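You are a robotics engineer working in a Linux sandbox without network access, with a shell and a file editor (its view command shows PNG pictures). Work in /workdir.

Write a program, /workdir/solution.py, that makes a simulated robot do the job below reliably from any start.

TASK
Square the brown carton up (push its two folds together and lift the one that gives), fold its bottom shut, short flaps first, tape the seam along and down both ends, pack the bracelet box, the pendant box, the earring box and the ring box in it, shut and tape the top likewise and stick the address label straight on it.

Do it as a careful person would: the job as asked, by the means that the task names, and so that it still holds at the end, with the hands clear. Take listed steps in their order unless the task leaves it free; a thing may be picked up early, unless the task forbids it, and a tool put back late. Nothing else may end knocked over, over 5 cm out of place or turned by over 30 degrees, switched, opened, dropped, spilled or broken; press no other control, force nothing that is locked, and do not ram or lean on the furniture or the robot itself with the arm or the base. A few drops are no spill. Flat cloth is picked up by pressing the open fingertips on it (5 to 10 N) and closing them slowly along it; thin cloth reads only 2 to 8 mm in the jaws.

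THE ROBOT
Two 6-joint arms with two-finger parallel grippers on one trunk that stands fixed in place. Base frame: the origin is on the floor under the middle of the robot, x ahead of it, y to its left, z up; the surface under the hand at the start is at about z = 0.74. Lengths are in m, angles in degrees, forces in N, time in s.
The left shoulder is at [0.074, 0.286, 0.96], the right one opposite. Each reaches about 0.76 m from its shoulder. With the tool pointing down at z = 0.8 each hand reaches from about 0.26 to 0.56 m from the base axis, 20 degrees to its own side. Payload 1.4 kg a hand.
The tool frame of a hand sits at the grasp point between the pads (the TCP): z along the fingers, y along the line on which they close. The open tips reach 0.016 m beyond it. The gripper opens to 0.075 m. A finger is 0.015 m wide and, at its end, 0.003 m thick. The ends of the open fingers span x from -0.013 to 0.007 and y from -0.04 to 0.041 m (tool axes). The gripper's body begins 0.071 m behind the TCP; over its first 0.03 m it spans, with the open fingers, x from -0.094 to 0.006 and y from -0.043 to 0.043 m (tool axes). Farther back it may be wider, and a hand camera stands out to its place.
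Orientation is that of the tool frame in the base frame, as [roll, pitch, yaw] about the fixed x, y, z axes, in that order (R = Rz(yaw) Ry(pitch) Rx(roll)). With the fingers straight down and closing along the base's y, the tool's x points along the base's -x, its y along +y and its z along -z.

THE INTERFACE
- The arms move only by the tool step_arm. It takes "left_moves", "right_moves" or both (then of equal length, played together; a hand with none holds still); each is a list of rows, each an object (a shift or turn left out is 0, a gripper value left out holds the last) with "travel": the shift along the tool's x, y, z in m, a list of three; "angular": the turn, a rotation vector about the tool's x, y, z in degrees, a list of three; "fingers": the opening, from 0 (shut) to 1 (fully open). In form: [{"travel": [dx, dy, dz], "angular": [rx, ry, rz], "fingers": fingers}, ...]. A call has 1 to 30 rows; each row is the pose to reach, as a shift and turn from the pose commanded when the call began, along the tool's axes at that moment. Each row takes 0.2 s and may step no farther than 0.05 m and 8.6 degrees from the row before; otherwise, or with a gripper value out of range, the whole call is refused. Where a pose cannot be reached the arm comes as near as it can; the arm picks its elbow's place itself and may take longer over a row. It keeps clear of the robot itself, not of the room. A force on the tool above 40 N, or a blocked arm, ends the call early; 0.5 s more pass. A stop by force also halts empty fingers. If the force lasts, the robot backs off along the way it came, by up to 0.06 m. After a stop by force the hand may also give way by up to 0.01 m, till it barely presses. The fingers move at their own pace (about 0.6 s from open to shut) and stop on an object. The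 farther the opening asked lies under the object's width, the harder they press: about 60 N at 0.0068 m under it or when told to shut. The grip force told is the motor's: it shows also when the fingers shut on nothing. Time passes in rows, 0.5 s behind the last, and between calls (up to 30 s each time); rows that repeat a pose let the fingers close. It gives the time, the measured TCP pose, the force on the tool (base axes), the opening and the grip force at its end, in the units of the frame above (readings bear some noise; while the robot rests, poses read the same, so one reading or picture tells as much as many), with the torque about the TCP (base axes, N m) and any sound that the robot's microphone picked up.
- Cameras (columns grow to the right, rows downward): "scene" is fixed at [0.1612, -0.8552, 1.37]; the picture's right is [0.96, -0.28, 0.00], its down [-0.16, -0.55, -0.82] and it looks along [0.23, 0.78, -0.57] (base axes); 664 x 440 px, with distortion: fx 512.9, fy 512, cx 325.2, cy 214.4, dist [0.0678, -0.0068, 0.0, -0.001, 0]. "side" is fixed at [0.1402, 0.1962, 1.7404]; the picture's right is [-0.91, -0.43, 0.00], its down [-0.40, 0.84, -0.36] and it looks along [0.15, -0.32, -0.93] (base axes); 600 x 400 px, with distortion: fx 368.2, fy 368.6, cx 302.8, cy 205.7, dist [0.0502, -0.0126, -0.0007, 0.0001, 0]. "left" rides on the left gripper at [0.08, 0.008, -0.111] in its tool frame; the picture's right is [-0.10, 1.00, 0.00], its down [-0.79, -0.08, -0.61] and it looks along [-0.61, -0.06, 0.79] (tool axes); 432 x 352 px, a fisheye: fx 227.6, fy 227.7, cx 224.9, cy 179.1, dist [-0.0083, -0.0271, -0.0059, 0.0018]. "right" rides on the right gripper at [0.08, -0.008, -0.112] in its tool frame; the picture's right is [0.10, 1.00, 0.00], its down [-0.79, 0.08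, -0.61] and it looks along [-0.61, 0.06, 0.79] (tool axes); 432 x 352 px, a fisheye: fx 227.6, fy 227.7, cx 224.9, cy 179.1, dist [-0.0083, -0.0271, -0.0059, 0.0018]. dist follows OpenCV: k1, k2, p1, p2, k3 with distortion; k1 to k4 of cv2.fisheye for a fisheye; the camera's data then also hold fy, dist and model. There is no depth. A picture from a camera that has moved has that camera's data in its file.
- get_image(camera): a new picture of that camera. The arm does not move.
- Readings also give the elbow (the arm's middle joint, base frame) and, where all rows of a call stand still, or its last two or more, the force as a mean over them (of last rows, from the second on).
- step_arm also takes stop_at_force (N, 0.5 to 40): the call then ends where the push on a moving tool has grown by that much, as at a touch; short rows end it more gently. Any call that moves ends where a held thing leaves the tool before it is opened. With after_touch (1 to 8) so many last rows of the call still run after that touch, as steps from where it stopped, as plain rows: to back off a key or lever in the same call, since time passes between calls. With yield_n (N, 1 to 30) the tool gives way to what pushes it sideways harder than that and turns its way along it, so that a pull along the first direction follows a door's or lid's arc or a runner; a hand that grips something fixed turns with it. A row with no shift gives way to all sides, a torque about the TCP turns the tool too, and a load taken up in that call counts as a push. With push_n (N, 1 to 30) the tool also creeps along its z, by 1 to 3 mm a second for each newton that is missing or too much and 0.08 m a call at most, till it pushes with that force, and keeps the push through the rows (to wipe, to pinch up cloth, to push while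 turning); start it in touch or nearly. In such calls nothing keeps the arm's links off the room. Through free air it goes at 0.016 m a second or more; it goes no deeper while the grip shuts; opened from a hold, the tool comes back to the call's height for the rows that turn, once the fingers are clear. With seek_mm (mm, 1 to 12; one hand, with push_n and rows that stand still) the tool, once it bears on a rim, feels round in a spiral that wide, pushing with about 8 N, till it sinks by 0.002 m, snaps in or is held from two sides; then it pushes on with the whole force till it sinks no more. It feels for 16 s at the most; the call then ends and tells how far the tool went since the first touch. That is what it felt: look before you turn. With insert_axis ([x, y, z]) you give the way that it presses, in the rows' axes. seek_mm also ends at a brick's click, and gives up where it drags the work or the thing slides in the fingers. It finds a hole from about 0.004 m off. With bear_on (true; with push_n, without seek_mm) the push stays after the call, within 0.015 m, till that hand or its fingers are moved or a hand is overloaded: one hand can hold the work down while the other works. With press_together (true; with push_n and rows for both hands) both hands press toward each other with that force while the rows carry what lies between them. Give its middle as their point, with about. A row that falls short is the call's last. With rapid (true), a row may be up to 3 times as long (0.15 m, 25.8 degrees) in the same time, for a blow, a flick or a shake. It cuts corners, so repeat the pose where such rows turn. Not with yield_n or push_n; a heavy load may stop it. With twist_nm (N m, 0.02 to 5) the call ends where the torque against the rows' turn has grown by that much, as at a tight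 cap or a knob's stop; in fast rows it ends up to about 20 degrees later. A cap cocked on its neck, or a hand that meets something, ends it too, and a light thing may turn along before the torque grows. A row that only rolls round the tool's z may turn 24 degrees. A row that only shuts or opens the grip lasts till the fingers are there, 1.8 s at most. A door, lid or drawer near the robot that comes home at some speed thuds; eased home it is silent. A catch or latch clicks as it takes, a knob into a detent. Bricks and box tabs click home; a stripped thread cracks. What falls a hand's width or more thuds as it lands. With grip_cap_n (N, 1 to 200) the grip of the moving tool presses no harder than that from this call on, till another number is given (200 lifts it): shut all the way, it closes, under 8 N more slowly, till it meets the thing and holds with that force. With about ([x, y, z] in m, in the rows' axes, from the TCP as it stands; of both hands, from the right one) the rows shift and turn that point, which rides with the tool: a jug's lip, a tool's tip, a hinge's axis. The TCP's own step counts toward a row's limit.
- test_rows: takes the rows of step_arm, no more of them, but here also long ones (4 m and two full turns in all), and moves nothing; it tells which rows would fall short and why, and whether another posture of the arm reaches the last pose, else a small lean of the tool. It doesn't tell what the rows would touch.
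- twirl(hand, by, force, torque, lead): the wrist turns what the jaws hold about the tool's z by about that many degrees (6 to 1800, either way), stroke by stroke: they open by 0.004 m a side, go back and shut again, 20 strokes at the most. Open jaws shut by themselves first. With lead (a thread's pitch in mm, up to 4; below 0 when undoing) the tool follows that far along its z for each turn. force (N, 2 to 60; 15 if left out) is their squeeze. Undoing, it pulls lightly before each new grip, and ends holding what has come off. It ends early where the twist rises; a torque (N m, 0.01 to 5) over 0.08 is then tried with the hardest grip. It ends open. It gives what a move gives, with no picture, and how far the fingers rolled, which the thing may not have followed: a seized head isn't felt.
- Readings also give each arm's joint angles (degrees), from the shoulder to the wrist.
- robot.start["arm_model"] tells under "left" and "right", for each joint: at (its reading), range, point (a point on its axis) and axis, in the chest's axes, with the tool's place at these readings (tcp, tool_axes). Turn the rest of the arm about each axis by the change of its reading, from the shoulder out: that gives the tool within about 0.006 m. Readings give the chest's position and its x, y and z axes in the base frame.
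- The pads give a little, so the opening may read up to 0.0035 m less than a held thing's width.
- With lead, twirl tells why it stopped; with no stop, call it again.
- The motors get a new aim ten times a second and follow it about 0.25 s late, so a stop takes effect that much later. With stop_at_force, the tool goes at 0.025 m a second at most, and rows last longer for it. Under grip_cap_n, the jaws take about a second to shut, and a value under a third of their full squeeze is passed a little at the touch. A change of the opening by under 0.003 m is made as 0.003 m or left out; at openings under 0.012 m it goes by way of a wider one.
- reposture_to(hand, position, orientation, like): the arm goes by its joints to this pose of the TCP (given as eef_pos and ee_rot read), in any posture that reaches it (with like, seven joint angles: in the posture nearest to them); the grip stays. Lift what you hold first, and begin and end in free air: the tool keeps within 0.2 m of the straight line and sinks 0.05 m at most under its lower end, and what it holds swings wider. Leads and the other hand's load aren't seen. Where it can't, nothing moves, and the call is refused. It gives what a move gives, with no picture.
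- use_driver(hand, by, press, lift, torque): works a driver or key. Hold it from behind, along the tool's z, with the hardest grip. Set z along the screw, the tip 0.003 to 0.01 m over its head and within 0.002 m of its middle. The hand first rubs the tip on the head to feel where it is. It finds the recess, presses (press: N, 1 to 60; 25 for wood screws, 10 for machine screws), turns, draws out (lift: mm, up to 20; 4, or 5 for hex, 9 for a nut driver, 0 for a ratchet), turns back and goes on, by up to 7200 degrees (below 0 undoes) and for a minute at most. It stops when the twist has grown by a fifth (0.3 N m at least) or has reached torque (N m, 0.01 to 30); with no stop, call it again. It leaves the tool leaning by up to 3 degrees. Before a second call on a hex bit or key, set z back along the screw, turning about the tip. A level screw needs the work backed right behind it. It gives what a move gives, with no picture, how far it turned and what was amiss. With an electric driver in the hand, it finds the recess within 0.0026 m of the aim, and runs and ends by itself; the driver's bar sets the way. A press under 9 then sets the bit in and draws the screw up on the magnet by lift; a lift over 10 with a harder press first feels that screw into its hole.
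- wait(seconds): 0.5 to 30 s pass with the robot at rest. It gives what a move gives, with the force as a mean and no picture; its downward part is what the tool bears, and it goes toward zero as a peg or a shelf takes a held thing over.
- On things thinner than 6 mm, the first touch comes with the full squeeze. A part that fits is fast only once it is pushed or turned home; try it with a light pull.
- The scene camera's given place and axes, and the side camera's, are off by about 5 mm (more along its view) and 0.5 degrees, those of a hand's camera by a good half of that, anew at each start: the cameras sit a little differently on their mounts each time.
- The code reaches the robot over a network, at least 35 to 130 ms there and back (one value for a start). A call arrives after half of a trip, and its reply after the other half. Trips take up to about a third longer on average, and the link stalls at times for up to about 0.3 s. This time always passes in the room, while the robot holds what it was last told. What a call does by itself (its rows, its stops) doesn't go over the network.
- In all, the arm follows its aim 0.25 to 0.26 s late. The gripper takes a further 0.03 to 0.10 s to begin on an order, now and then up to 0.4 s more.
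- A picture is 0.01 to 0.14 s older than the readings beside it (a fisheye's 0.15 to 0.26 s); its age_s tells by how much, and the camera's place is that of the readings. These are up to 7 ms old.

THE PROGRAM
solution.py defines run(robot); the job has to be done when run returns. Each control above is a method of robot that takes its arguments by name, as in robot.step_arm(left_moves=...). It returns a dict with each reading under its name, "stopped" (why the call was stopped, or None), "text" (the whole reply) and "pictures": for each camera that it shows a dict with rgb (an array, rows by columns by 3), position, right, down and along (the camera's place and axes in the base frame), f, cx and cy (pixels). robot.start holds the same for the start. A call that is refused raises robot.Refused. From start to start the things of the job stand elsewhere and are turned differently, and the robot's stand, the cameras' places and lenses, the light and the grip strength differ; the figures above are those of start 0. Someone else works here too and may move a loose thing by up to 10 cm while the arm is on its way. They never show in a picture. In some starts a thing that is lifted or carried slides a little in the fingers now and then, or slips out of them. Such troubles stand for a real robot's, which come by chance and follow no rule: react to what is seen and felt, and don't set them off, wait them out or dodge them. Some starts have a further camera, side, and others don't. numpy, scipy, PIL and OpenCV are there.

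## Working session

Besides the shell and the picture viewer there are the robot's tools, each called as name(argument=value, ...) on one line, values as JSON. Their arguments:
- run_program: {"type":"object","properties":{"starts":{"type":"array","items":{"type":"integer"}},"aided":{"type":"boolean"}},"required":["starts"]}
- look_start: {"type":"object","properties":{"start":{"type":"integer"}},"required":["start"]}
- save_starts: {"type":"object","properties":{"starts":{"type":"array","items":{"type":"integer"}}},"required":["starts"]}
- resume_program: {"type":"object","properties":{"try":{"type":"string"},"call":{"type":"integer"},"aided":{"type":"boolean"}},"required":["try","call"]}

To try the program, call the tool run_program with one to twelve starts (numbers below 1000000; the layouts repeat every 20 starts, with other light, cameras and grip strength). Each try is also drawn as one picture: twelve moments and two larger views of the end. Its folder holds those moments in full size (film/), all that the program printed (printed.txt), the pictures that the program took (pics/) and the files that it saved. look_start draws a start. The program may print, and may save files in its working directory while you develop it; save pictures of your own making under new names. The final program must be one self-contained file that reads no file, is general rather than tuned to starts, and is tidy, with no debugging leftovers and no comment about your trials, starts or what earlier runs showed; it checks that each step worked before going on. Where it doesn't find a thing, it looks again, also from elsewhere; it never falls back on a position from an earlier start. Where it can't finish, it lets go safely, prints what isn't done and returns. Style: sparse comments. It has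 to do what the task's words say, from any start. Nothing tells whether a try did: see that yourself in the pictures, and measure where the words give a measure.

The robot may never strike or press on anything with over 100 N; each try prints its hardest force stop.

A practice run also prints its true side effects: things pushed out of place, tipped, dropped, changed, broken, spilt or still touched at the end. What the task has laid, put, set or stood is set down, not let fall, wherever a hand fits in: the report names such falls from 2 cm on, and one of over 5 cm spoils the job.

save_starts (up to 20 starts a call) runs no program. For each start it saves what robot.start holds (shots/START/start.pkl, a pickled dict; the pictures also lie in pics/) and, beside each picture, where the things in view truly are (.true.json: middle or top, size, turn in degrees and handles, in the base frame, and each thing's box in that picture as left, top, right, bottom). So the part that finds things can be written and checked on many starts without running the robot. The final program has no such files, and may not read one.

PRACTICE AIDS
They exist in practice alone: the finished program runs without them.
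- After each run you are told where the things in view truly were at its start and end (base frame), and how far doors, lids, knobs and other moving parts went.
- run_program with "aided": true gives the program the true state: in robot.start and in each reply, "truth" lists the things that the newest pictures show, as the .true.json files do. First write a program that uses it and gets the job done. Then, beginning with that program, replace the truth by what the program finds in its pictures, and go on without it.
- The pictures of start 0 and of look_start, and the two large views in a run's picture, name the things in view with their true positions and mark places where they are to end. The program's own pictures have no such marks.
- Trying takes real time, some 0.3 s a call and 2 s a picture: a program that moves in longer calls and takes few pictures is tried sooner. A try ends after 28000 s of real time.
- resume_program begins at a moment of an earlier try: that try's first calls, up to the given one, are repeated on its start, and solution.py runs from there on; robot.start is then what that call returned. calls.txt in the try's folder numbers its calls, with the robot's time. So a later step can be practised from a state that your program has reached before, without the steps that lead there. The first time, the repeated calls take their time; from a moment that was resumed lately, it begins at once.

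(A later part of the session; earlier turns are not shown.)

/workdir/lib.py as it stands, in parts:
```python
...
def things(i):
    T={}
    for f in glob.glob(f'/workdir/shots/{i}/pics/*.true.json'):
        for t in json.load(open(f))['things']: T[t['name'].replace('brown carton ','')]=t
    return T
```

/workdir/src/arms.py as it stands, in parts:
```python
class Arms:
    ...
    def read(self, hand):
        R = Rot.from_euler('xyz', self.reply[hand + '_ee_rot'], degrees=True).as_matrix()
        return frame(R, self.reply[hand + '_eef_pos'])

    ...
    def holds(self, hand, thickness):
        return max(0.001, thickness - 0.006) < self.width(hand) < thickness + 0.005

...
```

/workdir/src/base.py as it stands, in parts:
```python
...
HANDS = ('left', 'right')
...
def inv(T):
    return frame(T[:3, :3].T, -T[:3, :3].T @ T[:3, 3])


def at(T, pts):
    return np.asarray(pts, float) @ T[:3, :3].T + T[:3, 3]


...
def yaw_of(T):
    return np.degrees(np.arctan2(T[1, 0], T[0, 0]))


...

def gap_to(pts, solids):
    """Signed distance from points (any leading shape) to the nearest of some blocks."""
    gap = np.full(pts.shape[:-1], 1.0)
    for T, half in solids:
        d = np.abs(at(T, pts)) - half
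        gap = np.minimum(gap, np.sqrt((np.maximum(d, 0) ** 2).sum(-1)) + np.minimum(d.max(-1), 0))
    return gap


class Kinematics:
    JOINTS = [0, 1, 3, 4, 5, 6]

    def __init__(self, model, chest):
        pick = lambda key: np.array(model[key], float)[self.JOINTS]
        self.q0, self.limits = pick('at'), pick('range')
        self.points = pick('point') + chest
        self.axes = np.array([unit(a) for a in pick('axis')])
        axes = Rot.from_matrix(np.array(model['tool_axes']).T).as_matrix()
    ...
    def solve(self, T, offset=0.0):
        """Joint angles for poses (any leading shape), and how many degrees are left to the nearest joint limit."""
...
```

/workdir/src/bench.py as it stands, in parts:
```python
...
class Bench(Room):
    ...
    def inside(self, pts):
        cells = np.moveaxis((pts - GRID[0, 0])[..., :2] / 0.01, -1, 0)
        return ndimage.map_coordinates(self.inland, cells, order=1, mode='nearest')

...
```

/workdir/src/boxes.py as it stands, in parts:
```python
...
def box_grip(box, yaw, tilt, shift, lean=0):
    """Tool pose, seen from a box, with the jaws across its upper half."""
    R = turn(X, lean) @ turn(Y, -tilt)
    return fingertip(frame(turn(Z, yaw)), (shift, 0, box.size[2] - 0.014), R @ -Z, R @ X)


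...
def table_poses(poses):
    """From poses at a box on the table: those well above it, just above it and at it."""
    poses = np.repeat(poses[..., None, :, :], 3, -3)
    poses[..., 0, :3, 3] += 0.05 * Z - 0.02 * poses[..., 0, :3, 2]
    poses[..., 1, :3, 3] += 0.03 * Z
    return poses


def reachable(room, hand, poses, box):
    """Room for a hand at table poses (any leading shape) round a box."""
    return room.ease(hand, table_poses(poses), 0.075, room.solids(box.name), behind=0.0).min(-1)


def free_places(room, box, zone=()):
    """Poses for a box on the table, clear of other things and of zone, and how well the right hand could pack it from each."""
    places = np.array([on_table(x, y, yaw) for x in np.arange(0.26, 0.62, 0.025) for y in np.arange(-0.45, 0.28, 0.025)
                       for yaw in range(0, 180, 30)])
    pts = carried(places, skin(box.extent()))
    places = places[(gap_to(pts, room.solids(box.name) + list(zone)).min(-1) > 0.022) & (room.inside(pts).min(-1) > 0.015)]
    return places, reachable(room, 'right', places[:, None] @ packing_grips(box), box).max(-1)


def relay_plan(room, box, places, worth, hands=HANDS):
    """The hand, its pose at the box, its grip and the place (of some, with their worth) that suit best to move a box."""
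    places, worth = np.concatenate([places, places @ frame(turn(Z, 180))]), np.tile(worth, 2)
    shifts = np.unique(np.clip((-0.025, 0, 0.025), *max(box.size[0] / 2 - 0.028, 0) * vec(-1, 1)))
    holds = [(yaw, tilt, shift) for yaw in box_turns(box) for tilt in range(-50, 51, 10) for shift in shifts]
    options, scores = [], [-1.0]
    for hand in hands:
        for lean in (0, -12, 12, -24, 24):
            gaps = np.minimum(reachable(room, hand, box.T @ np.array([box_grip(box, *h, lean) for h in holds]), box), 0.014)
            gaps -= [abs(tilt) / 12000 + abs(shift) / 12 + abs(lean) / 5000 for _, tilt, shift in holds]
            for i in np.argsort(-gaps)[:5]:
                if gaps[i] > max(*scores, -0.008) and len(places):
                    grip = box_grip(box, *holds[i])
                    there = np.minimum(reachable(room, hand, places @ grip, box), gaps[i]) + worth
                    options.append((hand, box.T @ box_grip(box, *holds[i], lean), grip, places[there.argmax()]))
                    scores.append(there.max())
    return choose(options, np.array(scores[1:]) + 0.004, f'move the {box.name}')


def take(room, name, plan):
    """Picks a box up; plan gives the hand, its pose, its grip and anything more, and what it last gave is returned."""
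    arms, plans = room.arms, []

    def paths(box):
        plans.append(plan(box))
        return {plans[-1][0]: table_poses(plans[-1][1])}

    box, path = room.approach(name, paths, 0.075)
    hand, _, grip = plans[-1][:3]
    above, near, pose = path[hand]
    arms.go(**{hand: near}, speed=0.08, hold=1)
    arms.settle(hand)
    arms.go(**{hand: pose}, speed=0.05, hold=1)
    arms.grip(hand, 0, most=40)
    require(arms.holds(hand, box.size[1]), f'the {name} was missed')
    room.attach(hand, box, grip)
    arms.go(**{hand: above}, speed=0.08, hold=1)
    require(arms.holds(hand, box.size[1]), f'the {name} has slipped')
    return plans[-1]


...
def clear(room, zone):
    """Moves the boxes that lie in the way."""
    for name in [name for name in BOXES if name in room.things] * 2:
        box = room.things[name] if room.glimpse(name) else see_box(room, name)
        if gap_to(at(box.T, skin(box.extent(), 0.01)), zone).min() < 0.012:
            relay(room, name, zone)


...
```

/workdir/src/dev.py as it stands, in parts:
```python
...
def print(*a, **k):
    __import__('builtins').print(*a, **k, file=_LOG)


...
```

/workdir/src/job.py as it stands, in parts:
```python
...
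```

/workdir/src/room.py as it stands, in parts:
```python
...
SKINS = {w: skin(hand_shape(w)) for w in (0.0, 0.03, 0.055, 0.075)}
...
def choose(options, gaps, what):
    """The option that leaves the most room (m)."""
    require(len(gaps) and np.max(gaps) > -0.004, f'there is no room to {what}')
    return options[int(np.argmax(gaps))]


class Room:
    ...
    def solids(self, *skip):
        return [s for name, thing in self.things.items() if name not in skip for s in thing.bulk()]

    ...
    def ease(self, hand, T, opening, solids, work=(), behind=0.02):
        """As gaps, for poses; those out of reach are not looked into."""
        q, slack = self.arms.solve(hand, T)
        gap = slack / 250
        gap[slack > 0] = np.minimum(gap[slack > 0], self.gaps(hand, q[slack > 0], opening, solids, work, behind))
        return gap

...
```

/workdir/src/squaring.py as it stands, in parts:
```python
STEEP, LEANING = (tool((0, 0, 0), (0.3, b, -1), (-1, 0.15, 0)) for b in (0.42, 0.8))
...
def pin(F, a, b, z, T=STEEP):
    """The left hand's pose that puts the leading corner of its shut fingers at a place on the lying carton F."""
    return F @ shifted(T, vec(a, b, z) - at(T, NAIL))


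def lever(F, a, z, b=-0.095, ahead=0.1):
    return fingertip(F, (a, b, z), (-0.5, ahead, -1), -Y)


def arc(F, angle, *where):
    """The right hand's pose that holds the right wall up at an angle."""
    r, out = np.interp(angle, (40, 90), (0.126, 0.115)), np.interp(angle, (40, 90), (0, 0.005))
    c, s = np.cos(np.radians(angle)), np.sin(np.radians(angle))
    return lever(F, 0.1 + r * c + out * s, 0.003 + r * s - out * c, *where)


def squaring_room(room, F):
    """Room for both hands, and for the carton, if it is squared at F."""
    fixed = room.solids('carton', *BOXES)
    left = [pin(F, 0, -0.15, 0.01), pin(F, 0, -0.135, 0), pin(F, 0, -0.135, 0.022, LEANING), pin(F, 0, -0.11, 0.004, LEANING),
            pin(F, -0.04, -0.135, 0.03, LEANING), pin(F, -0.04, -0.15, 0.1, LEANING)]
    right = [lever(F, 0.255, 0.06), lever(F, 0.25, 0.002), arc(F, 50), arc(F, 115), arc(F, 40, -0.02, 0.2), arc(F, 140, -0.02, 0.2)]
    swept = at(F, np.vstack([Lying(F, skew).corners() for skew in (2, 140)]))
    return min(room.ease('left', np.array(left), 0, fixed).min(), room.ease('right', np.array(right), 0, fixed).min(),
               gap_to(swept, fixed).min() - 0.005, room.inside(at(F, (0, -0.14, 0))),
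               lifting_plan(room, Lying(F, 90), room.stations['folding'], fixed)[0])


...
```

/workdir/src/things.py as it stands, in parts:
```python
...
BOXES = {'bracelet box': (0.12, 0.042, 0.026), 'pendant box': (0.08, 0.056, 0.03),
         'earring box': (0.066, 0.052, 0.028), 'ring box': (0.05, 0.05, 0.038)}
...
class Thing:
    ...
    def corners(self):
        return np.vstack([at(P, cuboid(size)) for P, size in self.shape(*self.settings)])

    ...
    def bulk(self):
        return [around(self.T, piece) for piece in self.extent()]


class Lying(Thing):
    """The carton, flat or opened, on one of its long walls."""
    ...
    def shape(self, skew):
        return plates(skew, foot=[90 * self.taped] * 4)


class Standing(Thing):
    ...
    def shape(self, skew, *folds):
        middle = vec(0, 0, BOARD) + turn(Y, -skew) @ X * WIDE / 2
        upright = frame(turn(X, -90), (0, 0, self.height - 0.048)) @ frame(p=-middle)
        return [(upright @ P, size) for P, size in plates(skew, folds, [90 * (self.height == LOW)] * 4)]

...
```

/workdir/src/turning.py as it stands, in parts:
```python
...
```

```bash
    arms.go(left=pin(F, -0.04, -0.108, 0.022, LEANING), right=arc(F, first, -0.02, 0.2), speed=0.08, hold=1)
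    arms.go(left=pin(F, -0.04, -0.108, 0.007, LEANING), speed=0.03, hold=2, push=dict(left=-12 * Z))
    arms.go(right=[arc(F, a, -0.02, 0.2) for a in np.linspace(first, 140, 20)], speed=0.1, hold=1)
    arms.wait(15)
    arms.go(right=[arc(F, a, -0.02, 0.2) for a in range(135, 69, -5)], speed=0.08, hold=1)
    let_go(room, F)
    room.things['carton'] = carton.moved(F, [89])


def square(room):
    for lower in (0, 0, 0.002, -0.002, 0.001, -0.001, 0.003, 0):
        room.park()
        carton = room.see('carton', instead=[Lying(room.things['carton'].T, skew) for skew in (2, 30, 55, 85)])
        if carton.settings[0] > 82:
            return
        make_room(room)
        if carton.settings[0] > 25:
            overfold(room)
        else:
            prise_open(room, lower)
    raise Failed('the carton does not stay square')
E
cat > src/turning.py <<'E'
def resting(R, xy, ends, lift=0.0):
    """Pose of the carton's middle when it is turned by R and its lowest edge is lift above the table."""
    corners = block((-HALF[0], HALF[0]), ends, (-HALF[2], HALF[2])) @ R.T
    return frame(R, (*xy[:2], TABLE + lift - corners[:, 2].min()))


@lru_cache
def upper_flap_grips():
    """Grips on the upper long flap of the lying carton, seen from its middle, and the room that they leave to the rest."""
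    parts = [solid(frame(p=(0, 0, -HALF[2])) @ T, *size) for T, size in plates()]
    grips = np.array([tool((a, -0.104, 0.0717), turn(Z, yaw) @ Y, side * turn(Z, yaw) @ X)
                      for a in np.arange(-0.06, 0.061, 0.015) for yaw in range(-60, 61, 10) for side in (1, -1)])
    free = np.minimum(gap_to(carried(grips, hand_skin(0.03)), parts[:6] + parts[8:]).min(-1),
                      gap_to(carried(grips, hand_skin(0.03, 0.049)), parts[6:8]).min(-1))
    return grips[free > 0.006], free[free > 0.006]


def lifting_plan(room, carton, station, solids):
    """Room, hand and poses to take the lying carton by its upper flap and stand it, mouth up, at a station."""
    depth = (LOW if carton.taped else HIGH) - 0.048
    ends, edge = (-HALF[1], depth), frame(p=(0, depth, -HALF[2]))
    middle = carton.T @ frame(p=(WIDE / 2 * np.cos(np.radians(carton.settings[0])), 0, HALF[2]))
    first = middle @ edge @ frame(turn(X, -15)) @ inv(edge)
    yaw = yaw_of(carton.T) + wrap(yaw_of(station) - yaw_of(carton.T), 180)
    last = resting(turn(Z, yaw) @ turn(X, -90), station[:2, 3], ends)
    way = [resting(T[:3, :3], T[:2, 3], ends, 0.016) for T in (blend(first, last, s) for s in np.linspace(0.12, 1, 8))]
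    grips, free = upper_flap_grips()
    grips = grips @ np.eye(4)
    grips[:, 0, 3] += WIDE / 2 * np.cos(np.radians(carton.settings[0]))
    poses = np.array([middle, middle, first, *way, last, last]) @ grips[:, None]
    poses[:, 0, :3, 3] += 0.008 * Z - 0.06 * poses[:, 0, :3, 2]
    poses[:, -1, :3, 3] += 0.05 * Z - 0.02 * poses[:, -1, :3, 2]
    gaps = {hand: np.minimum(room.ease(hand, poses, 0.03, solids).min(1), 2.5 * free) for hand in HANDS}
    hand = max(HANDS, key=lambda h: gaps[h].max())
    return gaps[hand].max(), hand, poses[gaps[hand].argmax()]


def postures(carton, taped):
    """The ways in which a carton that is being turned over may have come to rest."""
    T = carton.T
    return [Lying(T, 88, taped), Lying(T @ frame(turn(Z, 180)), 88, taped), Standing(T, LOW if taped else HIGH)]


def stand_up(room, station, taped):
    arms = room.arms
    carton = room.see('carton', instead=postures(room.things['carton'], taped))
    if isinstance(carton, Standing):
        return

    def plan(carton):
        gap, hand, path = lifting_plan(room, carton, station, room.solids('carton'))
        return choose([{hand: path}], [gap], 'stand the carton up')

    carton, paths = room.approach('carton', plan, 0.03)
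    (hand, path), = paths.items()
    arms.go(**{hand: path[1]}, speed=0.1)
    arms.go(**{hand: path[2]}, speed=0.06)
    arms.grip(hand, 0)
    require(arms.holds(hand, BOARD), 'the flap was missed')
    arms.go(**{hand: path[3:-2]}, speed=0.12, spin=25, hold=1)
    arms.go(**{hand: path[-2]}, speed=0.03, hold=1)
    room.things['carton'] = Standing(station, LOW if taped else HIGH)
    arms.grip(hand, 0.03)
    arms.go(**{hand: path[-1]}, speed=0.1)
    room.park()
    require(isinstance(room.see('carton', instead=postures(carton, taped)), Standing), 'the carton does not stand')


def landing(T):
    """The carton that stood at T, taped side up, once it has been drawn over."""
    return Lying(T @ frame(turn(Z, 180), (0, -0.098, 0)), 88, taped=True)


def tipping_plan(room, T, solids):
    """Room and poses for two right fingertips that press on the carton's top, draw it over and let it slide down."""
    pivot, touch = T @ frame(p=(0, -HALF[2], 0)), vec(0, 0.024, HIGH)
    spots = [touch + 0.03 * Z] + [turn(X, a) @ touch for a in (0, 10, 20, 29, 37)]
    spots += [(0, -0.085, 0.125), (0, -0.09, 0.095), (0, -0.13, 0.12)]
    turns = [turn(X, lean) for lean in (45, 40, 50, 35, 30)]
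    poses = np.array([[fingertip(pivot, p, R @ -Z, side * R @ Y) for p in spots] for R in turns for side in (1, -1)])
    gaps = np.minimum(room.ease('right', poses, 0.055, solids).min(1), 0.012)
    return gaps.max(), poses[gaps.argmax()]


def tip_over(room):
    def plan(carton):
        gap, path = tipping_plan(room, carton.T, room.solids('carton'))
        return choose([dict(right=path)], [gap], 'turn the carton over')

    arms = room.arms
    if isinstance(room.things['carton'], Lying):
        return
    standing, paths = room.approach('carton', plan, 0.055)
    path = paths['right']
    arms.go(right=blend(path[0], path[1], 0.5), speed=0.05, hold=1)
    arms.settle('right')
    arms.go(right=path[1], speed=0.04, hold=2, push=dict(right=-4 * Z))
    for T, force in zip(path[2:], (4, 4, 3, 2, 0, 0, 0)):
        arms.go(right=T, speed=0.04, push=dict(right=-force * Z))
    room.things['carton'] = landing(standing.T)
    room.park()
    carton = room.see('carton', instead=[standing, Standing(room.things['carton'].T @ frame(turn(Z, 180)), LOW)])
    require(isinstance(carton, Lying) or carton.height == LOW, 'the carton did not go over')
E
cat > src/folding.py <<'E'
FINE = skin(hand_shape(0.003), 0.008)
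NEAR, RIGHT, FAR, LEFT = range(4)


def sprung(angle):
    """Where a flap comes to rest after it was held at an angle."""
    return 0.68 * (angle - 16.5)


def hinge(S, k, angle=0.0):
    """Frame of flap k of the mouth S: x along its crease, z along the flap."""
    R = turn(Z, 90 * k)
    return S @ frame(R @ turn(X, -angle), R @ (vec(0, -0.10175, -0.004) if k % 2 else vec(0, -0.07175, 0)))


def flap(S, k, angle=0.0):
    return solid(hinge(S, k, angle) @ frame(p=(0, 0, FLAP / 2)), (LONG, WIDE)[k % 2] - 0.005, BOARD, FLAP)


def wall(S, k):
    return solid(hinge(S, k) @ frame(p=(0, 0, -0.08)), (LONG, WIDE)[k % 2], BOARD, 0.16)


def edge_grip(s, lean, side):
    return tool((s, 0, FLAP - 0.014), turn(Y, lean) @ -Z, side * turn(Y, lean) @ X)


def easiest(room, poses, free, what):
    """Of some paths for either hand, which leave free room at the carton, the one that leaves the most room in all."""
    poses, free = poses[free > 0], free[free > 0]
    require(len(poses), f'there is no room to {what}')
    gaps = [np.minimum(room.ease(hand, poses, 0.03, room.solids('carton')).min(1), free) for hand in HANDS]
    return choose([{hand: poses[g.argmax()]} for hand, g in zip(HANDS, gaps)], [g.max() for g in gaps], what)


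def pinch_flap(room, plan):
    arms = room.arms
    carton, paths = room.approach('carton', plan, 0.03)
    (hand, path), = paths.items()
    arms.go(**{hand: path[1]}, speed=0.1)
    arms.grip(hand, 0)
    require(arms.holds(hand, BOARD), 'the flap was missed')
    return carton, hand, path


def bend(room, k):
    """Takes flap k by its edge and turns it inwards; a long flap is pressed down so that it gets past the short ones."""
    arms, most = room.arms, 52 if k % 2 else 80

    def plan(carton):
        S, folds, reach = carton.mouth, carton.folds, (LONG, WIDE)[k % 2] / 2 - 0.016
        grips = np.array([edge_grip(s, lean, side) for s in np.linspace(-reach, reach, 9) for lean in range(-90, 91, 10) for side in (1, -1)
                          if (abs(lean) <= 50 if k % 2 else abs(lean) >= 50 and s * np.sign(lean) == reach)])
        angles = np.r_[folds[k], np.linspace(folds[k], most, 7), sprung(most), sprung(most)]
        poses = np.array([hinge(S, k, a) for a in angles]) @ grips[:, None]
        poses[:, 0, :3, 3] += 0.05 * Z
        poses[:, -1, :3, 3] += 0.04 * hinge(S, k, sprung(most))[:3, 2] + 0.015 * Z - 0.03 * poses[:, -1, :3, 2]
        shut = carried(poses, FINE)
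        beside = [flap(S, j, folds[j]) for j in range(4) if (j - k) % 2] + [wall(S, j) for j in range(4)]
        free = np.min([gap_to(shut[:, :7], beside).min((1, 2)), gap_to(shut, [flap(S, (k + 2) % 4, folds[k - 2])]).min((1, 2)) - 0.008,
                       gap_to(carried(hinge(S, k) @ grips, hand_skin(0.03, 0.049)), [flap(S, k)]).min(-1)], axis=0)
        return easiest(room, poses, 1.5 * free, 'fold a flap')

    carton, hand, path = pinch_flap(room, plan)
    heavy = k % 2 == 0 and min(carton.folds[1::2]) < 84
    for T, force in zip(path[2:8], (6, 18, 18, 12, 6, 6) if heavy else [6] * 6):
        arms.go(**{hand: T}, speed=0.05, spin=15, hold=7 if force == 18 else 1, push={hand: -force * Z})
    folded = close(arms.pose(hand), path[7], 0.015, 10)
    arms.go(**{hand: path[8]}, speed=0.05, spin=20, push={hand: 0 * Z})
    arms.grip(hand, 0.03)
    arms.go(**{hand: path[9]}, speed=0.1)
    require(folded, 'the flap does not fold')
    room.things['carton'] = carton.folded({k: sprung(most) - 5 * (k % 2 == 0)})


def push_plan(room, carton, hand, k, most):
    """Poses in which two fingertips, coming down outside a short flap, push it over."""
    S, start = carton.mouth, min(carton.folds[k], 70)
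    styles = [(first, last, aside) for first in (5, 15, 25, 35) for last in (38, 44) for aside in (-16, -8, 0, 8, 16)]
    paths = []
    for first, last, aside in styles:
        path = []
        for angle in np.r_[start - 15, np.linspace(start, most, 8)]:
            lean = np.interp(angle, (20, 80, 110, 150), (first, last, last, 24))
            R = hinge(S, k)[:3, :3] @ turn(Y, np.interp(angle, (20, 80), (aside, 0))) @ turn(X, lean)
            T, H = tool((0, 0, 0), R @ -Z, R @ -Y), hinge(S, k, angle)
            tips, touch = at(T, [(-0.006, 0, 0.016), (0.007, 0, 0.016)]), np.interp(angle, (25, 90), (0.056, 0.045))
            path.append(shifted(T, at(H, (0, -BOARD / 2, touch)) - tips[(tips @ H[:3, 1]).argmax()]))
        paths.append([shifted(path[0], 0.05 * Z)] + path)
    gaps = room.ease(hand, np.array(paths), 0.04, room.solids('carton') + [flap(S, NEAR), flap(S, FAR)]).min(1)
    return choose(paths, np.minimum(gaps, 0.012) + [first / 20000 - abs(aside) / 4000 for first, _, aside in styles], 'push the flaps in')


def fold_pair(room):
    """Pushes both short flaps far in at once, so that the carton stays between the hands and the flaps stay down."""
    arms, empty = room.arms, room.things['carton'].height == HIGH
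    most = 162 if empty else 156
    carton, paths = room.approach('carton', lambda c: {h: push_plan(room, c, h, k, most) for h, k in zip(HANDS, (LEFT, RIGHT))}, 0.04)
    arms.go(**{h: p[1] for h, p in paths.items()}, speed=0.1, hold=1)
    arms.correct(*HANDS)
    for i in range(3, 10):
        arms.go(**{h: p[i] for h, p in paths.items()}, speed=0.04, hold=1)
    arms.wait(15)
    folded = all(arms.pose(h)[2, 3] < p[7][2, 3] for h, p in paths.items())
    arms.go(**{h: p[8] for h, p in paths.items()}, speed=0.05)
    arms.go(**{h: [p[7], p[6], p[5], shifted(p[5], 0.05 * Z)] for h, p in paths.items()}, speed=0.08)
    room.things['carton'] = carton.folded(dict.fromkeys((LEFT, RIGHT), 88 if empty else 78))
    require(folded, 'the short flaps do not go in')


def slide(room, station):
    """Takes a long flap by its edge and slides the standing carton to a station."""
    arms = room.arms

    def plan(carton):
        S, folds, goal = carton.mouth, carton.folds, carton.moved(station).mouth
        grips = np.array([edge_grip(s, lean, side) for s in np.linspace(-0.08, 0.08, 5) for lean in range(-70, 71, 10) for side in (1, -1)])
        poses, free = [], []
        for k in (NEAR, FAR):
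            card = [flap(S, j, folds[j]) for j in range(4) if j != k] + [wall(S, j) for j in range(4)]
            held = hinge(S, k, folds[k]) @ grips
            free.append(np.minimum(gap_to(carried(held, hand_skin(0.03, 0.049)), [flap(S, k, folds[k])]).min(-1),
                                   gap_to(carried(held, hand_skin(0.03)), card).min(-1)))
            poses.append(np.array([hinge(blend(S, goal, s), k, folds[k]) @ frame(p=Z * 0.05 * (i in (0, 6)))
                                   for i, s in enumerate((0, 0, 0.25, 0.5, 0.75, 1, 1))]) @ grips[:, None])
        poses, free = np.concatenate(poses), np.concatenate(free)
        poses[:, (0, -1), :3, 3] += 0.025 * Z - 0.02 * poses[:, (0, -1), :3, 2]
        return easiest(room, poses, 2 * free * (free > 0.003), 'slide the carton')

    for _ in range(3):
        if close(room.things['carton'].T, station, 0.016, 7):
            return
        carton, hand, path = pinch_flap(room, plan)
        arms.go(**{hand: path[2:-1]}, speed=0.06, spin=20, hold=1)
        room.things['carton'] = carton.moved(station)
        arms.grip(hand, 0.03)
        arms.go(**{hand: path[-1]}, speed=0.1, hold=1)
        room.see('carton', hand)
    require(close(room.things['carton'].T, station, 0.025, 10), 'the carton does not slide to its place')
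E
cat > src/taping.py <<'E'
ROLLER = vec(0.141, -0.05, 0.029)
HANDLE = tool((-0.05, -0.018, 0.027), turn(Y, -18) @ -Z, X)


def gun_pose(S, x, z, tilt):
    """The gun's pose, with its roller at (x, z) of the mouth S and its length tilted from the way it goes."""
    R = turn(Y, tilt) @ np.column_stack([-X, -Z, -Y])
    return S @ frame(R, vec(x, 0, z) - R @ ROLLER)


def stroke_poses(S):
    return np.array([gun_pose(S, *p) for p in ((0.135, -0.055, -65), (0.06, 0.014, -85), (0, 0.014, -102), (-0.05, 0.014, -118),
                                               (-0.09, 0.014, -132), (-0.116, -0.056, -137), (-0.17, -0.05, -115))])


def take_gun(room):
    """Picks the gun up by its handle; the jaws turn it a little where the wrist cannot roll far enough."""

    def plan(gun):
        angles = np.arange(-24, 25, 4)
        poses = np.array([gun.T @ frame(turn(Z, a) @ HANDLE[:3, :3], HANDLE[:3, 3]) for a in angles])[:, None].repeat(3, 1)
        poses[:, :2, :3, 3] -= poses[:, :2, :3, 2] * vec(0.09, 0.02)[:, None]
        gaps = np.minimum(room.ease('right', poses, 0.06, room.solids('tape gun')).min(1), 0.008)
        return dict(right=choose(poses, gaps - np.abs(angles) / 5000, 'take the tape gun'))

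    arms = room.arms
    gun, paths = room.approach('tape gun', plan, 0.06)
    _, near, pose = paths['right']
    arms.go(right=near, speed=0.1, hold=1)
    arms.settle('right')
    arms.go(right=pose, speed=0.04, hold=1)
    arms.grip('right', 0)
    require(arms.holds('right', 0.022), 'the tape gun was missed')
    room.attach('right', gun, HANDLE)
    room.stations['tape gun'] = pose
    arms.load['right'] = 6.5, at(inv(HANDLE), (0.03, 0, 0.029))
    arms.go(right=shifted(pose, 0.12 * Z), speed=0.08, hold=1)


def return_gun(room):
    arms, pose = room.arms, room.stations['tape gun']
    room.travel('right', shifted(pose, 0.1 * Z), rate=25)
    arms.go(right=shifted(pose, 0.02 * Z), speed=0.08, hold=1)
    arms.settle('right')
    arms.go(right=pose, speed=0.03, hold=1)
    room.detach('right')
    arms.press(right=0)
    arms.grip('right', 0.06)
    arms.go(right=shifted(pose, -0.09 * pose[:3, 2]), speed=0.1, hold=1)


def straddle(S, z):
    return fingertip(S, (-0.035, 0, z), turn(Y, -35) @ -Z, -X)


def shut_long_flaps(room):
    """Brings the left fingers down astride both half-bent flaps, and holds them shut."""
    arms = room.arms
    carton, _ = room.approach('carton', lambda c: dict(left=[straddle(c.mouth, 0.095)]), 0.075)
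    S = carton.mouth
    arms.go(left=straddle(S, 0.08), hold=1)
    arms.settle('left')
    for z, opening, force in ((0.04, 0.075, 0), (0.025, 0.05, 5), (0.002, 0.03, 10), (0.002, 0.03, 20)):
        arms.go(left=straddle(S, z), speed=0.05, hold=1, fingers=opening, push=dict(left=-force * Z))
    require(arms.pose('left')[2, 3] < straddle(S, 0.016)[2, 3], 'the long flaps do not shut')
    room.things['carton'] = carton.folded(dict.fromkeys(range(4), 90))
    room.glimpse('carton', 'left')


def hold_aside(room, S):
    """Moves the left hand to press on the far flap, clear of the gun's way."""
    arms = room.arms
    turns = [turn(Z, bearing) @ turn(Y, -lean) @ turn(Z, roll)
             for bearing in range(-90, -44, 15) for lean in (50, 60, 70, 80) for roll in range(-180, 180, 30)]
    poses = np.array([[fingertip(S, (x, 0.056, z), R @ -Z, R @ -X) for z in (0.03, 0.007)] for R in turns for x in (0, 0.025)])
    right = [s for T in stroke_poses(S)[1:-1] @ HANDLE for s in room.arm('right', arms.solve('right', T)[0], 0.022)]
    gaps = room.ease('left', poses, 0.0, room.solids('carton') + right, room.things['carton'].bulk(), 0.03).min(1)
    above, pose = choose(poses, gaps, 'hold the carton')
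    arms.press(left=0)
    arms.go(left=shifted(arms.told('left'), 0.05 * Z), speed=0.08)
    room.travel('left', above, 0.0)
    arms.settle('left')
    arms.go(left=pose, speed=0.04, hold=1)
    arms.press(left=20)


class Stroke:
    """Guides the gun's roller in short steps round the mouth S, making up for what it lags."""

    def __init__(self, arms, S, grip):
        self.arms, self.S, self.grip, self.lead = arms, S, grip, np.zeros(3)

    def step(self, x, z, tilt, force, steered, speed=0.03, hold=0):
        """Force (along, up) is pressed with; steered tells in which of the two the roller's place is corrected."""
        S, aside = self.S, 0.004
        gun = shifted(gun_pose(S, x, z, tilt), S[:3, :3] @ (self.lead + aside * Y))
        T, force = gun @ self.grip, S[:3, :3] @ vec(force[0], 0, force[1])
        self.arms.go(right=T, speed=speed, spin=20, hold=hold, push=dict(right=np.r_[force, np.cross(at(gun, ROLLER) - T[:3, 3], force)]))
        miss = vec(x, aside, z) - at(inv(S) @ self.arms.pose('right') @ inv(self.grip), ROLLER)
        self.lead = np.clip(self.lead + 0.45 * miss * (steered[0], 1, steered[1]), -0.025, 0.025)

    def stuck(self):
        """How often tape was heard to come off the roll since the last call, and whether it was heard to part."""
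        sounds, self.arms.heard = ' '.join(self.arms.heard), []
        return sounds.count('rip'), 'snap' in sounds

    def up_the_wall(self):
        self.step(0.135, -0.055, -65, (0, 0), (0, 0), 0.06, 2)
        self.arms.settle('right')
        self.lead[:] = 0
        self.stuck()
        self.step(0.116, -0.055, -65, (-8, 0), (0, 0), hold=3)
        for z in (-0.045, -0.035, -0.025, -0.015, -0.007):
            self.step(0.116, z, -65, (-8, 0), (0, 0.6))
        require(self.stuck()[0], 'the tape does not take')
        for x, z, tilt in ((0.116, -0.005, -65), (0.118, 0.017, -68), (0.1, 0.019, -72), (0.088, 0.015, -75)):
            self.step(x, z, tilt, (0, 0), (z > 0, z > 0))
        self.lead[2] = 0
        for x, force in ((0.087, 5), (0.085, 12), (0.078, 12), (0.069, 12), (0.06, 12)):
            self.step(x, 0.013, -85 + 300 * (x - 0.06), (0, -force), (1, 0), 0.02, 1)

    def along_the_top(self):
        for x in np.arange(0.05, -0.091, -0.01):
            self.step(x, 0.013, np.interp(x, (-0.09, 0.06), (-132, -85)), (0, -12), (1, 0))
        for x, z in ((-0.091, 0.013), (-0.105, 0.017), (-0.121, 0.011), (-0.121, -0.004), (-0.118, -0.014)):
            self.step(x, z, -135, (0, 0), (1, x < -0.1))
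        rips, parted = self.stuck()
        return rips > 5 and not parted

    def down_and_cut(self):
        self.lead[0] = 0
        self.step(-0.116, -0.015, -136, (4, 0), (0, 1), 0.02, 1)
        for z in (-0.016, -0.024, -0.032, -0.04, -0.048, -0.056):
            self.step(-0.116, z, -137, (8, 0), (0, 1), 0.02, 1)
        rips, parted = self.stuck()
        for tilt in (-128, -120, -113):
            if not parted:
                self.step(-0.118, -0.056, tilt, (8, 0), (0, 1), 0.02)
                parted = self.stuck()[1]
        for x, z in ((-0.12, -0.056), (-0.135, -0.056), (-0.15, -0.05), (-0.17, -0.03), (-0.18, 0)):
            self.step(x, z, -120, (0, 0), (0, 1))
        return rips > 0


def tape(room):
    arms = room.arms
    take_gun(room)
    room.travel('right', gun_pose(room.things['carton'].mouth, 0.16, -0.03, -68) @ HANDLE, rate=25)
    shut_long_flaps(room)
    require(arms.holds('right', 0.022), 'the tape gun has slipped')
    room.seen_grip('right')
    stroke = Stroke(arms, room.things['carton'].mouth, HANDLE)
    stroke.up_the_wall()
    hold_aside(room, stroke.S)
    whole = stroke.along_the_top() & stroke.down_and_cut()
    arms.press(left=0)
    arms.go(left=shifted(arms.told('left'), 0.04 * Z), speed=0.08)
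    room.park(['left'])
    return_gun(room)
    room.park()
    require(whole, 'the tape has not stuck all the way')
    require(min(room.see('carton').folds[::2]) > 80, 'the flaps have not stayed shut')
E
cat > src/labelling.py <<'E'
def pinch(pitch, aside, side):
    """Tool pose, seen from the label's face, with one finger over and one under its free end."""
    return fingertip(np.eye(4), (-0.035, 0, 0), turn(Z, aside) @ turn(Y, pitch) @ X, side * turn(Z, aside) @ Y)


def label_place(carton):
    """Lengthwise in the middle of the far long flap."""
    return carton.mouth @ frame(p=(0, 0.037, 0.002))


def peel(room):
    arms, styles = room.arms, [(aside, side) for aside in (-15, 0, -30, 15) for side in (1, -1)]
    way = [(-0.05, 0, 0.02), (0, 0, 0), (0, 0, 0.015), (0, 0, 0.04), (-0.01, 0, 0.07), (-0.03, 0, 0.1)]
    chosen = []

    def plan(label):
        room.things['feeder'] = Feeder('feeder', label.T)
        face, goal = label.T @ frame(p=label.height * Z), label_place(room.things['carton'])
        poses = np.array([[face @ shifted(pinch(15, *s), d) for d in way] for s in styles])
        laying = np.array([[goal @ shifted(pinch(30, *s), d) for d in ((0, 0, 0.09), (0, 0, 0.006), (-0.07, 0, 0.06))] for s in styles])
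        gaps = np.minimum(room.ease('left', poses, 0.03, room.solids('label')).min(1), 0.008)
        gaps = np.minimum(gaps, room.ease('left', laying, 0.012, room.solids('label', 'carton')).min(1))
        chosen[:] = choose(styles, gaps, 'take the label')
        return dict(left=poses[styles.index(tuple(chosen))])

    room.see('label')
    _, paths = room.approach('label', plan, 0.03)
    path = paths['left']
    arms.go(left=path[1], speed=0.04, hold=1)
    arms.settle('left')
    arms.grip('left', 0)
    for T in path[2:]:
        arms.go(left=T, speed=0.04, hold=1)
    ahead = at(arms.pose('left') @ inv(pinch(25, *chosen)), block((-0.01, 0.005, 0.02), (-0.015, 0, 0.015), (0,)))
    require(tint_at(room.pictures('left'), 'label', ahead) > 0.25, 'the label has not come off')
    room.attach('left', Label(np.eye(4), 0.001), pinch(30, *chosen))


def stick(room):
    """Lays the label on the carton, holds it with the right hand while the left lets go, and dabs it down."""
    arms, grip = room.arms, room.held['left'][1]
    carton, _ = room.approach('carton', lambda c: dict(left=[shifted(label_place(c) @ grip, 0.09 * Z)]), None)
    place = label_place(carton)
    dab = lambda x, z: fingertip(place, (x, 0, z), (-0.3, 0.5, -1), (0.6, -1, 0))
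    for z in (0.05, 0.03, 0.015, 0.006):
        arms.go(left=shifted(place @ grip, z * Z), speed=0.03, hold=1)
        if z > 0.04:
            arms.settle('left')
    room.travel('right', dab(0.03, 0.05), 0.0)
    arms.settle('right')
    arms.go(right=dab(0.03, 0.002), speed=0.04, hold=1)
    arms.press(right=8)
    arms.grip('left', 0.012)
    room.detach('left')
    room.things['label'] = Label(carton.T @ inv(carton.mouth) @ place @ frame(p=-0.002 * Z), carton.height + 0.003)
    arms.go(left=place @ shifted(grip, vec(-0.04, 0, 0.012)), speed=0.03, hold=1)
    arms.go(left=place @ shifted(grip, vec(-0.07, 0, 0.06)), speed=0.08)
    room.park(['left'])
    for x in (0.005, -0.02, -0.04, None):
        arms.press(right=0)
        arms.go(right=shifted(arms.told('right'), 0.025 * Z), speed=0.06, hold=1)
        if x is not None:
            arms.go(right=[dab(x, 0.02), dab(x, 0.002)], speed=0.04, hold=1)
            arms.press(right=8)
    room.park()


def put_label(room):
    if 'left' not in room.held and room.things['label'].height == FEEDER:
        peel(room)
    if 'left' in room.held:
        stick(room)
    carton = room.see('carton')
    label = fit(room.things['label'], room.pictures(every=True), [])
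    there = inv(carton.T) @ label.T
    require(label.colour > 0.3 and np.abs(there[:2, 3]).max() < 0.06, 'the label is not on the carton')
    require(abs(wrap(yaw_of(there), 180)) < 10, 'the label is not straight')
E
cat > src/job.py <<'E'
def plan_stations(room):
    """Chooses where the carton is to stand for folding, packing and taping."""
    fixed, foot = room.solids('carton', *BOXES), skin(Standing(np.eye(4), LOW).extent())
    moves = block(np.arange(-0.02, 0.081, 0.01), np.arange(-0.08, 0.121, 0.01), (0,))
    cost = np.linalg.norm(moves, axis=1) / 12
    for name, x, y, yaw in (('folding', 0.39, -0.15, -90), ('packing', 0.4, -0.15, -65), ('taping', 0.4, -0.17, -40)):
        spots = np.array([shifted(on_table(x, y, yaw), d) for d in moves])
        pts = carried(spots, foot)
        gaps = np.minimum(room.inside(pts).min(-1), gap_to(pts, fixed).min(-1) - 0.025)
        if name == 'taping':
            lying = landing(np.eye(4))
            guns = spots[:, None] @ np.concatenate([stroke_poses(frame(p=height * Z)) for height in (HIGH, LOW)])
            gaps = np.min([gaps, gap_to(carried(spots @ lying.T, skin(lying.extent())), fixed).min(-1) - 0.015,
                           room.arms.solve('right', guns @ HANDLE)[1].min(-1) / 250,
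                           gap_to(carried(guns, skin(room.things['tape gun'].extent())), room.things['feeder'].bulk()).min((1, 2))], axis=0)
            for i in np.argsort(cost - np.minimum(gaps, 0.012))[:60]:
                gaps[i] = min(gaps[i], tipping_plan(room, spots[i], fixed)[0]) + 1
            gaps -= 1
        room.stations[name] = choose(spots, np.minimum(gaps, 0.012) - cost + 0.01, 'stand the carton')


def station_zone(room):
    """Blocks round the places that the carton takes up at and between its stations."""
    folding, packing, taping = (room.stations[name] for name in ('folding', 'packing', 'taping'))
    stands = [folding, packing, taping, blend(folding, taping, 0.5), blend(landing(taping).T, packing @ frame(turn(Z, 180)), 0.5)]
    return [solid(T, 0.215, 0.165, 0.3) for T in stands] + landing(taping).bulk()


def back_off(room, hand):
    """Stops pressing, opens a hand that carries nothing, and draws it away from whatever it touches."""
    arms = room.arms
    arms.press(**{hand: 0})
    if hand not in room.held:
        arms.grip(hand, min(arms.width(hand) + 0.02, 0.075))
    T = arms.told(hand)
    ways = np.array([shifted(T, up * Z - back * T[:3, 2]) for up, back in ((0.07, 0), (0.05, 0.04), (0.02, 0.05), (0.03, 0), (0, 0.001))])
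    gaps = room.ease(hand, ways, arms.width(hand), room.solids() + room.arm(other(hand)))
    arms.go(**{hand: ways[np.argmax(np.where(arms.solve(hand, ways)[1] > 0, gaps, -1))]}, speed=0.06, hold=1)


def recover(room):
    """Frees the hands after a step has gone wrong, and sets down what they carry, but for the label."""
    arms = room.arms
    for hand, (thing, _) in list(room.held.items()):
        if thing.name != 'label' and arms.width(hand) < 0.012:
            room.detach(hand)
    for hand in HANDS:
        for action in (lambda: back_off(room, hand), lambda: arms.resync(hand)):
            with suppress(Failed, arms.robot.Refused):
                action()
    for hand, (thing, grip) in list(room.held.items()):
        if thing.name == 'tape gun':
            room.park(['left'])
            return_gun(room)
        elif thing.name in BOXES:
            places = free_places(room, thing, station_zone(room))[0]
            places = np.concatenate([places, places @ frame(turn(Z, 180))])
            put(room, hand, choose(places, reachable(room, hand, places @ grip, thing), f'put the {thing.name} down'))
    room.park()


def attempt(room, step, *arguments, tries=3):
    for left in reversed(range(tries)):
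        try:
            return step(room, *arguments)
        except (Failed, room.arms.robot.Refused) as trouble:
            print(f'{step.__name__}: {trouble}')
            with suppress(Failed, room.arms.robot.Refused):
                recover(room)
            if not left:
                raise Failed(trouble)


def fold_shut(room):
    attempt(room, slide, room.stations['folding'])
    for k in (RIGHT, LEFT):
        attempt(room, bend, k)
    attempt(room, fold_pair)
    attempt(room, slide, room.stations['folding'])
    for k in (FAR, NEAR):
        attempt(room, bend, k)
    attempt(room, slide, room.stations['taping'])


def prepare(room):
    attempt(room, take_stock)
    plan_stations(room)


def square_up(room):
    attempt(room, square)
    attempt(room, stand_up, room.stations['folding'], False)


def turn_over(room):
    attempt(room, tip_over)
    attempt(room, stand_up, room.stations['packing'], True)


STEPS = [('find the things', prepare), ('square the carton up', square_up),
         ('fold the bottom shut', fold_shut), ('tape the bottom', lambda room: attempt(room, tape)),
         ('turn the carton over', turn_over),
         *[(f'pack the {name}', lambda room, name=name: attempt(room, pack, name, tries=4)) for name in BOXES],
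         ('fold the top shut', fold_shut), ('tape the top', lambda room: attempt(room, tape)),
         ('stick the label on', lambda room: attempt(room, put_label))]


def run(robot):
    room = Bench(Arms(robot))
    for i, (_, step) in enumerate(STEPS):
        try:
            step(room)
        except Failed as trouble:
            print(f'Stopped, as {trouble}. Not done: ' + ', '.join(name for name, _ in STEPS[i:]) + '.')
            return
    print('The carton is packed, taped and labelled.')
E
sed -i 's/^from copy import copy/from contextlib import suppress\nfrom copy import copy\nfrom functools import lru_cache/' src/base.py
echo 'base arms vision things seeing room bench survey boxes squaring turning folding taping labelling job' > PARTS; ./mk.sh $(cat PARTS) && wc solution.py; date
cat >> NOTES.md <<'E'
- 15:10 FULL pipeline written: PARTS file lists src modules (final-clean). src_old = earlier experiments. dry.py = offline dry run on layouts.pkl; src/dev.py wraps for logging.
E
```

```text
  2124  12961 102637 solution.py
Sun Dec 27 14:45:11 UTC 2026
```

```bash
cd /workdir && sed -i 's/room.inside(at(F, (0, -0.14, 0))),/room.inside(at(F, [(0, -0.135, 0)]))[0] + 0.01,/' src/squaring.py && sed -i "s/f.read(),_p,'exec'/X/; s/compile(open(f'\/workdir\/src\/{_p}.py').read(),_p,'exec')/compile(open(f'\/workdir\/src\/{_p}.py').read(),f'\/workdir\/src\/{_p}.py','exec')/; s/f.f_code.co_filename in (/f.f_code.co_filename[13:-3] in (/" dry.py && timeout 500 python3 dry.py 17 -v
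```

```text
17 [ 0.47 -0.13] sim 41s cpu 101s [stand the carton 22] [stand the carton 21] [stand the carton 20] [ 0.39 -0.15] [ 0.41 -0.15] [ 0.43 -0.17] [square the carton 9] [move the bracelet box 10] relay:bra[ 0.39 -0.45] [drag the carton -23] <square: there is no room to drag the carton> FAILED square the carton up
```

```bash
cd /workdir && python3 - <<'E'
s=open('src/base.py').read()
a=s.index('def gap_to('); b=s.index('class Kinematics')
s=s[:a]+'''def gap_to(pts, solids, most=0.06):
    """Signed distance, up to most, from points (any leading shape) to the nearest of some blocks."""
    flat = pts.reshape(-1, 3)
    gap, columns = np.full(len(flat), most), np.ascontiguousarray(flat.T)
    for T, half in solids:
        middle, reach = inv(T)[:3, 3], half @ np.abs(T[:3, :3]) + most
        near = np.flatnonzero(np.abs(columns[2] - middle[2]) < reach[2])
        for i in (1, 0):
            near = near[np.abs(columns[i, near] - middle[i]) < reach[i]]
        d = np.abs(T[:3, :3] @ columns[:, near] + T[:3, 3:]) - half[:, None]
        gap[near] = np.minimum(gap[near], np.sqrt((np.maximum(d, 0) ** 2).sum(0)) + np.minimum(d.max(0), 0))
    return gap.reshape(pts.shape[:-1])


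'''+s[b:]
open('src/base.py','w').write(s)
s=open('src/boxes.py').read()
a=s.index("    options, scores = [], [-1.0]"); b=s.index("def take(")
s=s[:a]+'''    options, scores = [], []
    for hand in HANDS:
        picks = np.array([[box.T @ box_grip(box, *hold, lean) for lean in leans] for hold in holds])
        gaps = np.minimum(reachable(room, hand, picks, box), 0.014) - np.abs(leans) / 5000
        gaps -= np.array([[abs(tilt) / 12000 + abs(shift) / 12] for _, tilt, shift in holds])
        for i in np.argsort(-gaps.max(1))[:8]:
            grip = box_grip(box, *holds[i])
            slack = room.arms.solve(hand, table_poses(places @ grip))[1].min(-1)
            likely = np.argsort(-worth - np.minimum(slack / 250, 0.014))[:25]
            there = np.minimum(reachable(room, hand, places[likely] @ grip, box), gaps[i].max()) + worth[likely]
            options += [(hand, picks[i, gaps[i].argmax()], grip, place) for place in places[likely]]
            scores += list(there + 0.004)
    return choose(options, scores, f'move the {box.name}')


'''+s[b:]
s=s.replace("def relay_plan(room, box, places, worth, hands=HANDS):","def relay_plan(room, box, places, worth):")
s=s.replace("    options, scores = [], []\n","    leans, options, scores = (0, -12, 12, -24, 24), [], []\n")
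s=s.replace("np.arange(-0.45, 0.28, 0.025)","np.arange(-0.35, 0.28, 0.025)")
s=s.replace("""    places = places[(gap_to(pts, room.solids(box.name) + list(zone)).min(-1) > 0.022) & (room.inside(pts).min(-1) > 0.015)]
""","""    gun = [(T, half + 0.04) for T, half in room.things['tape gun'].bulk()]
    places = places[(gap_to(pts, [*room.solids(box.name), *gun, *zone]).min(-1) > 0.022) & (room.inside(pts).min(-1) > 0.015)]
""")
open('src/boxes.py','w').write(s)
E
cat > t.py <<'E'
import sys; sys.argv=['x']; __name__='m'; exec(open('dry.py').read())
for i in range(20):
    room=load(i); 
    try: plan_stations(room)
    except Failed as e: print(i,e); continue
    F=room.things['carton'].T
    fixed = room.solids('carton', *BOXES)
    left = [pin(F, 0, -0.15, 0.01), pin(F, 0, -0.135, 0), pin(F, 0, -0.135, 0.022, LEANING), pin(F, 0, -0.11, 0.004, LEANING),
            pin(F, -0.04, -0.135, 0.03, LEANING), pin(F, -0.04, -0.15, 0.1, LEANING)]
    right = [lever(F, 0.255, 0.06), lever(F, 0.25, 0.002), arc(F, 50), arc(F, 115), arc(F, 40, -0.02, 0.2), arc(F, 140, -0.02, 0.2)]
    swept = at(F, np.vstack([Lying(F, skew).corners() for skew in (2, 140)]))
    r=lambda a:np.round(np.array(a)*1e3).astype(int)
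    t0=time.time(); lp=lifting_plan(room, Lying(F, 90), room.stations['folding'], fixed)
    print(i,F[:2,3].round(2),round(yaw_of(F)),r(room.ease('left', np.array(left), 0, fixed)),r(room.ease('right', np.array(right), 0, fixed)),r(gap_to(swept, fixed).min()),r(room.inside(at(F, [(0, -0.135, 0)]))),r(lp[0]),lp[1][0],f'{time.time()-t0:.2f}',*[T[:2,3].round(2) for T in room.stations.values()],LOG); LOG.clear()
print(len(SKINS[0.0]))
E
timeout 500 python3 t.py
```

```text
0 [ 0.32 -0.18] -82 [-63 -66 -72 -69 -64 -24] [ 20 -12  20  20  20  20] 34 [-3] -30 l 0.05 [ 0.39 -0.15] [ 0.4  -0.15] [ 0.4  -0.17] []
1 [ 0.48 -0.1 ] -118 [20 20 20 20 20 20] [ 20 -24  20  20  20  20] 10 [75] -16 r 0.02 [ 0.4  -0.16] [ 0.42 -0.14] [ 0.43 -0.19] []
2 [ 0.32 -0.08] -108 [-62 -67 -69 -80 -61 -16] [-39 -58 -11  19  20  20] 14 [35] -38 r 0.02 [ 0.39 -0.15] [ 0.4  -0.15] [ 0.4  -0.17] []
3 [ 0.35 -0.16] -97 [-53 -53 -64 -58 -56  -9] [ 20 -37  20  20  20  20] 37 [36] -64 l 0.02 [ 0.39 -0.15] [ 0.4  -0.15] [ 0.4  -0.17] []
4 [ 0.36 -0.13] -99 [-50 -51 -62 -57 -54  -5] [ 20 -37  20  20  20  20] 14 [-11] -79 l 0.02 [ 0.38 -0.15] [ 0.4  -0.15] [ 0.4  -0.17] []
5 [ 0.46 -0.12] -81 [20 20 17 20 17 20] [20 20 20 20 20 20] 29 [39] -36 l 0.02 [ 0.39 -0.15] [ 0.41 -0.15] [ 0.43 -0.17] []
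6 [ 0.46 -0.02] -90 [20 20 14 20 20 20] [20 20 20 20 20 20] 14 [45] -59 r 0.02 [ 0.39 -0.15] [ 0.41 -0.15] [ 0.43 -0.15] []
7 [ 0.34 -0.14] -98 [-58 -59 -67 -69 -59 -12] [ 12 -37  20  20  20  20] 4 [101] -83 l 0.03 [ 0.39 -0.15] [ 0.4  -0.15] [ 0.4  -0.17] []
8 [ 0.42 -0.17] -90 [-14   1 -20 -13 -20   6] [20 20 20 20 20 20] 14 [45] -36 l 0.03 [ 0.39 -0.15] [ 0.4  -0.15] [ 0.4  -0.17] []
9 [ 0.38 -0.04] -99 [-43 -34 -51 -36 -43   1] [ 20 -37  20  20  20  20] 14 [63] -45 r 0.02 [ 0.39 -0.15] [ 0.4  -0.15] [ 0.4  -0.13] []
10 [ 0.34 -0.16] -94 [-57 -57 -66 -65 -59 -13] [ 20 -35  20  20  20  20] 14 [21] -52 l 0.03 [ 0.37 -0.17] [ 0.39 -0.15] [ 0.4  -0.17] []
11 [ 0.42 -0.17] -90 [-14   1 -20 -13 -20   6] [20 18 20 20 20 20] 14 [45] -36 l 0.03 [ 0.39 -0.15] [ 0.4  -0.15] [ 0.4  -0.17] []
12 [ 0.4  -0.07] -79 [-16  -1 -20 -15 -28   5] [20 -4 20 20 20 20] 1 [80] -59 l 0.02 [ 0.39 -0.15] [ 0.4  -0.15] [ 0.38 -0.15] []
13 [ 0.32 -0.07] -90 [-65 -69 -72 -77 -64 -24] [ 20 -37  20  20  20  20] 14 [58] -79 r 0.02 [ 0.39 -0.15] [ 0.4  -0.15] [ 0.4  -0.15] []
14 [ 0.33 -0.2 ] -88 [-63 -60 -69 -67 -64 -16] [20 -8 20 20 20 20] 23 [12] -30 l 0.02 [ 0.39 -0.15] [ 0.4  -0.15] [ 0.4  -0.17] []
15 [ 0.37 -0.06] -87 [-41 -31 -48 -32 -43  -1] [20  2 20 20 20 20] 14 [68] -81 r 0.02 [ 0.39 -0.15] [ 0.4  -0.15] [ 0.39 -0.16] []
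16 [ 0.36 -0.17] -90 [-47 -41 -52 -45 -52  -5] [ 20 -13  20  20  20  20] 14 [45] -50 l 0.02 [ 0.39 -0.17] [ 0.39 -0.15] [ 0.4  -0.17] []
17 [ 0.47 -0.13] -91 [20 20 16 20 20 20] [20 20 20 20 20 20] 15 [48] -51 l 0.02 [ 0.39 -0.15] [ 0.41 -0.15] [ 0.43 -0.17] []
18 [ 0.37 -0.05] -107 [-47 -41 -56 -47 -44  -1] [  0 -37  20  20  20  20] 6 [119] -23 r 0.03 [ 0.39 -0.13] [ 0.4  -0.13] [ 0.39 -0.11] []
19 [ 0.45 -0.12] -83 [20 20  9 15  9 20] [20 -2 20 20 20 20] 33 [30] -43 l 0.03 [ 0.39 -0.15] [ 0.41 -0.15] [ 0.43 -0.17] []
249
```

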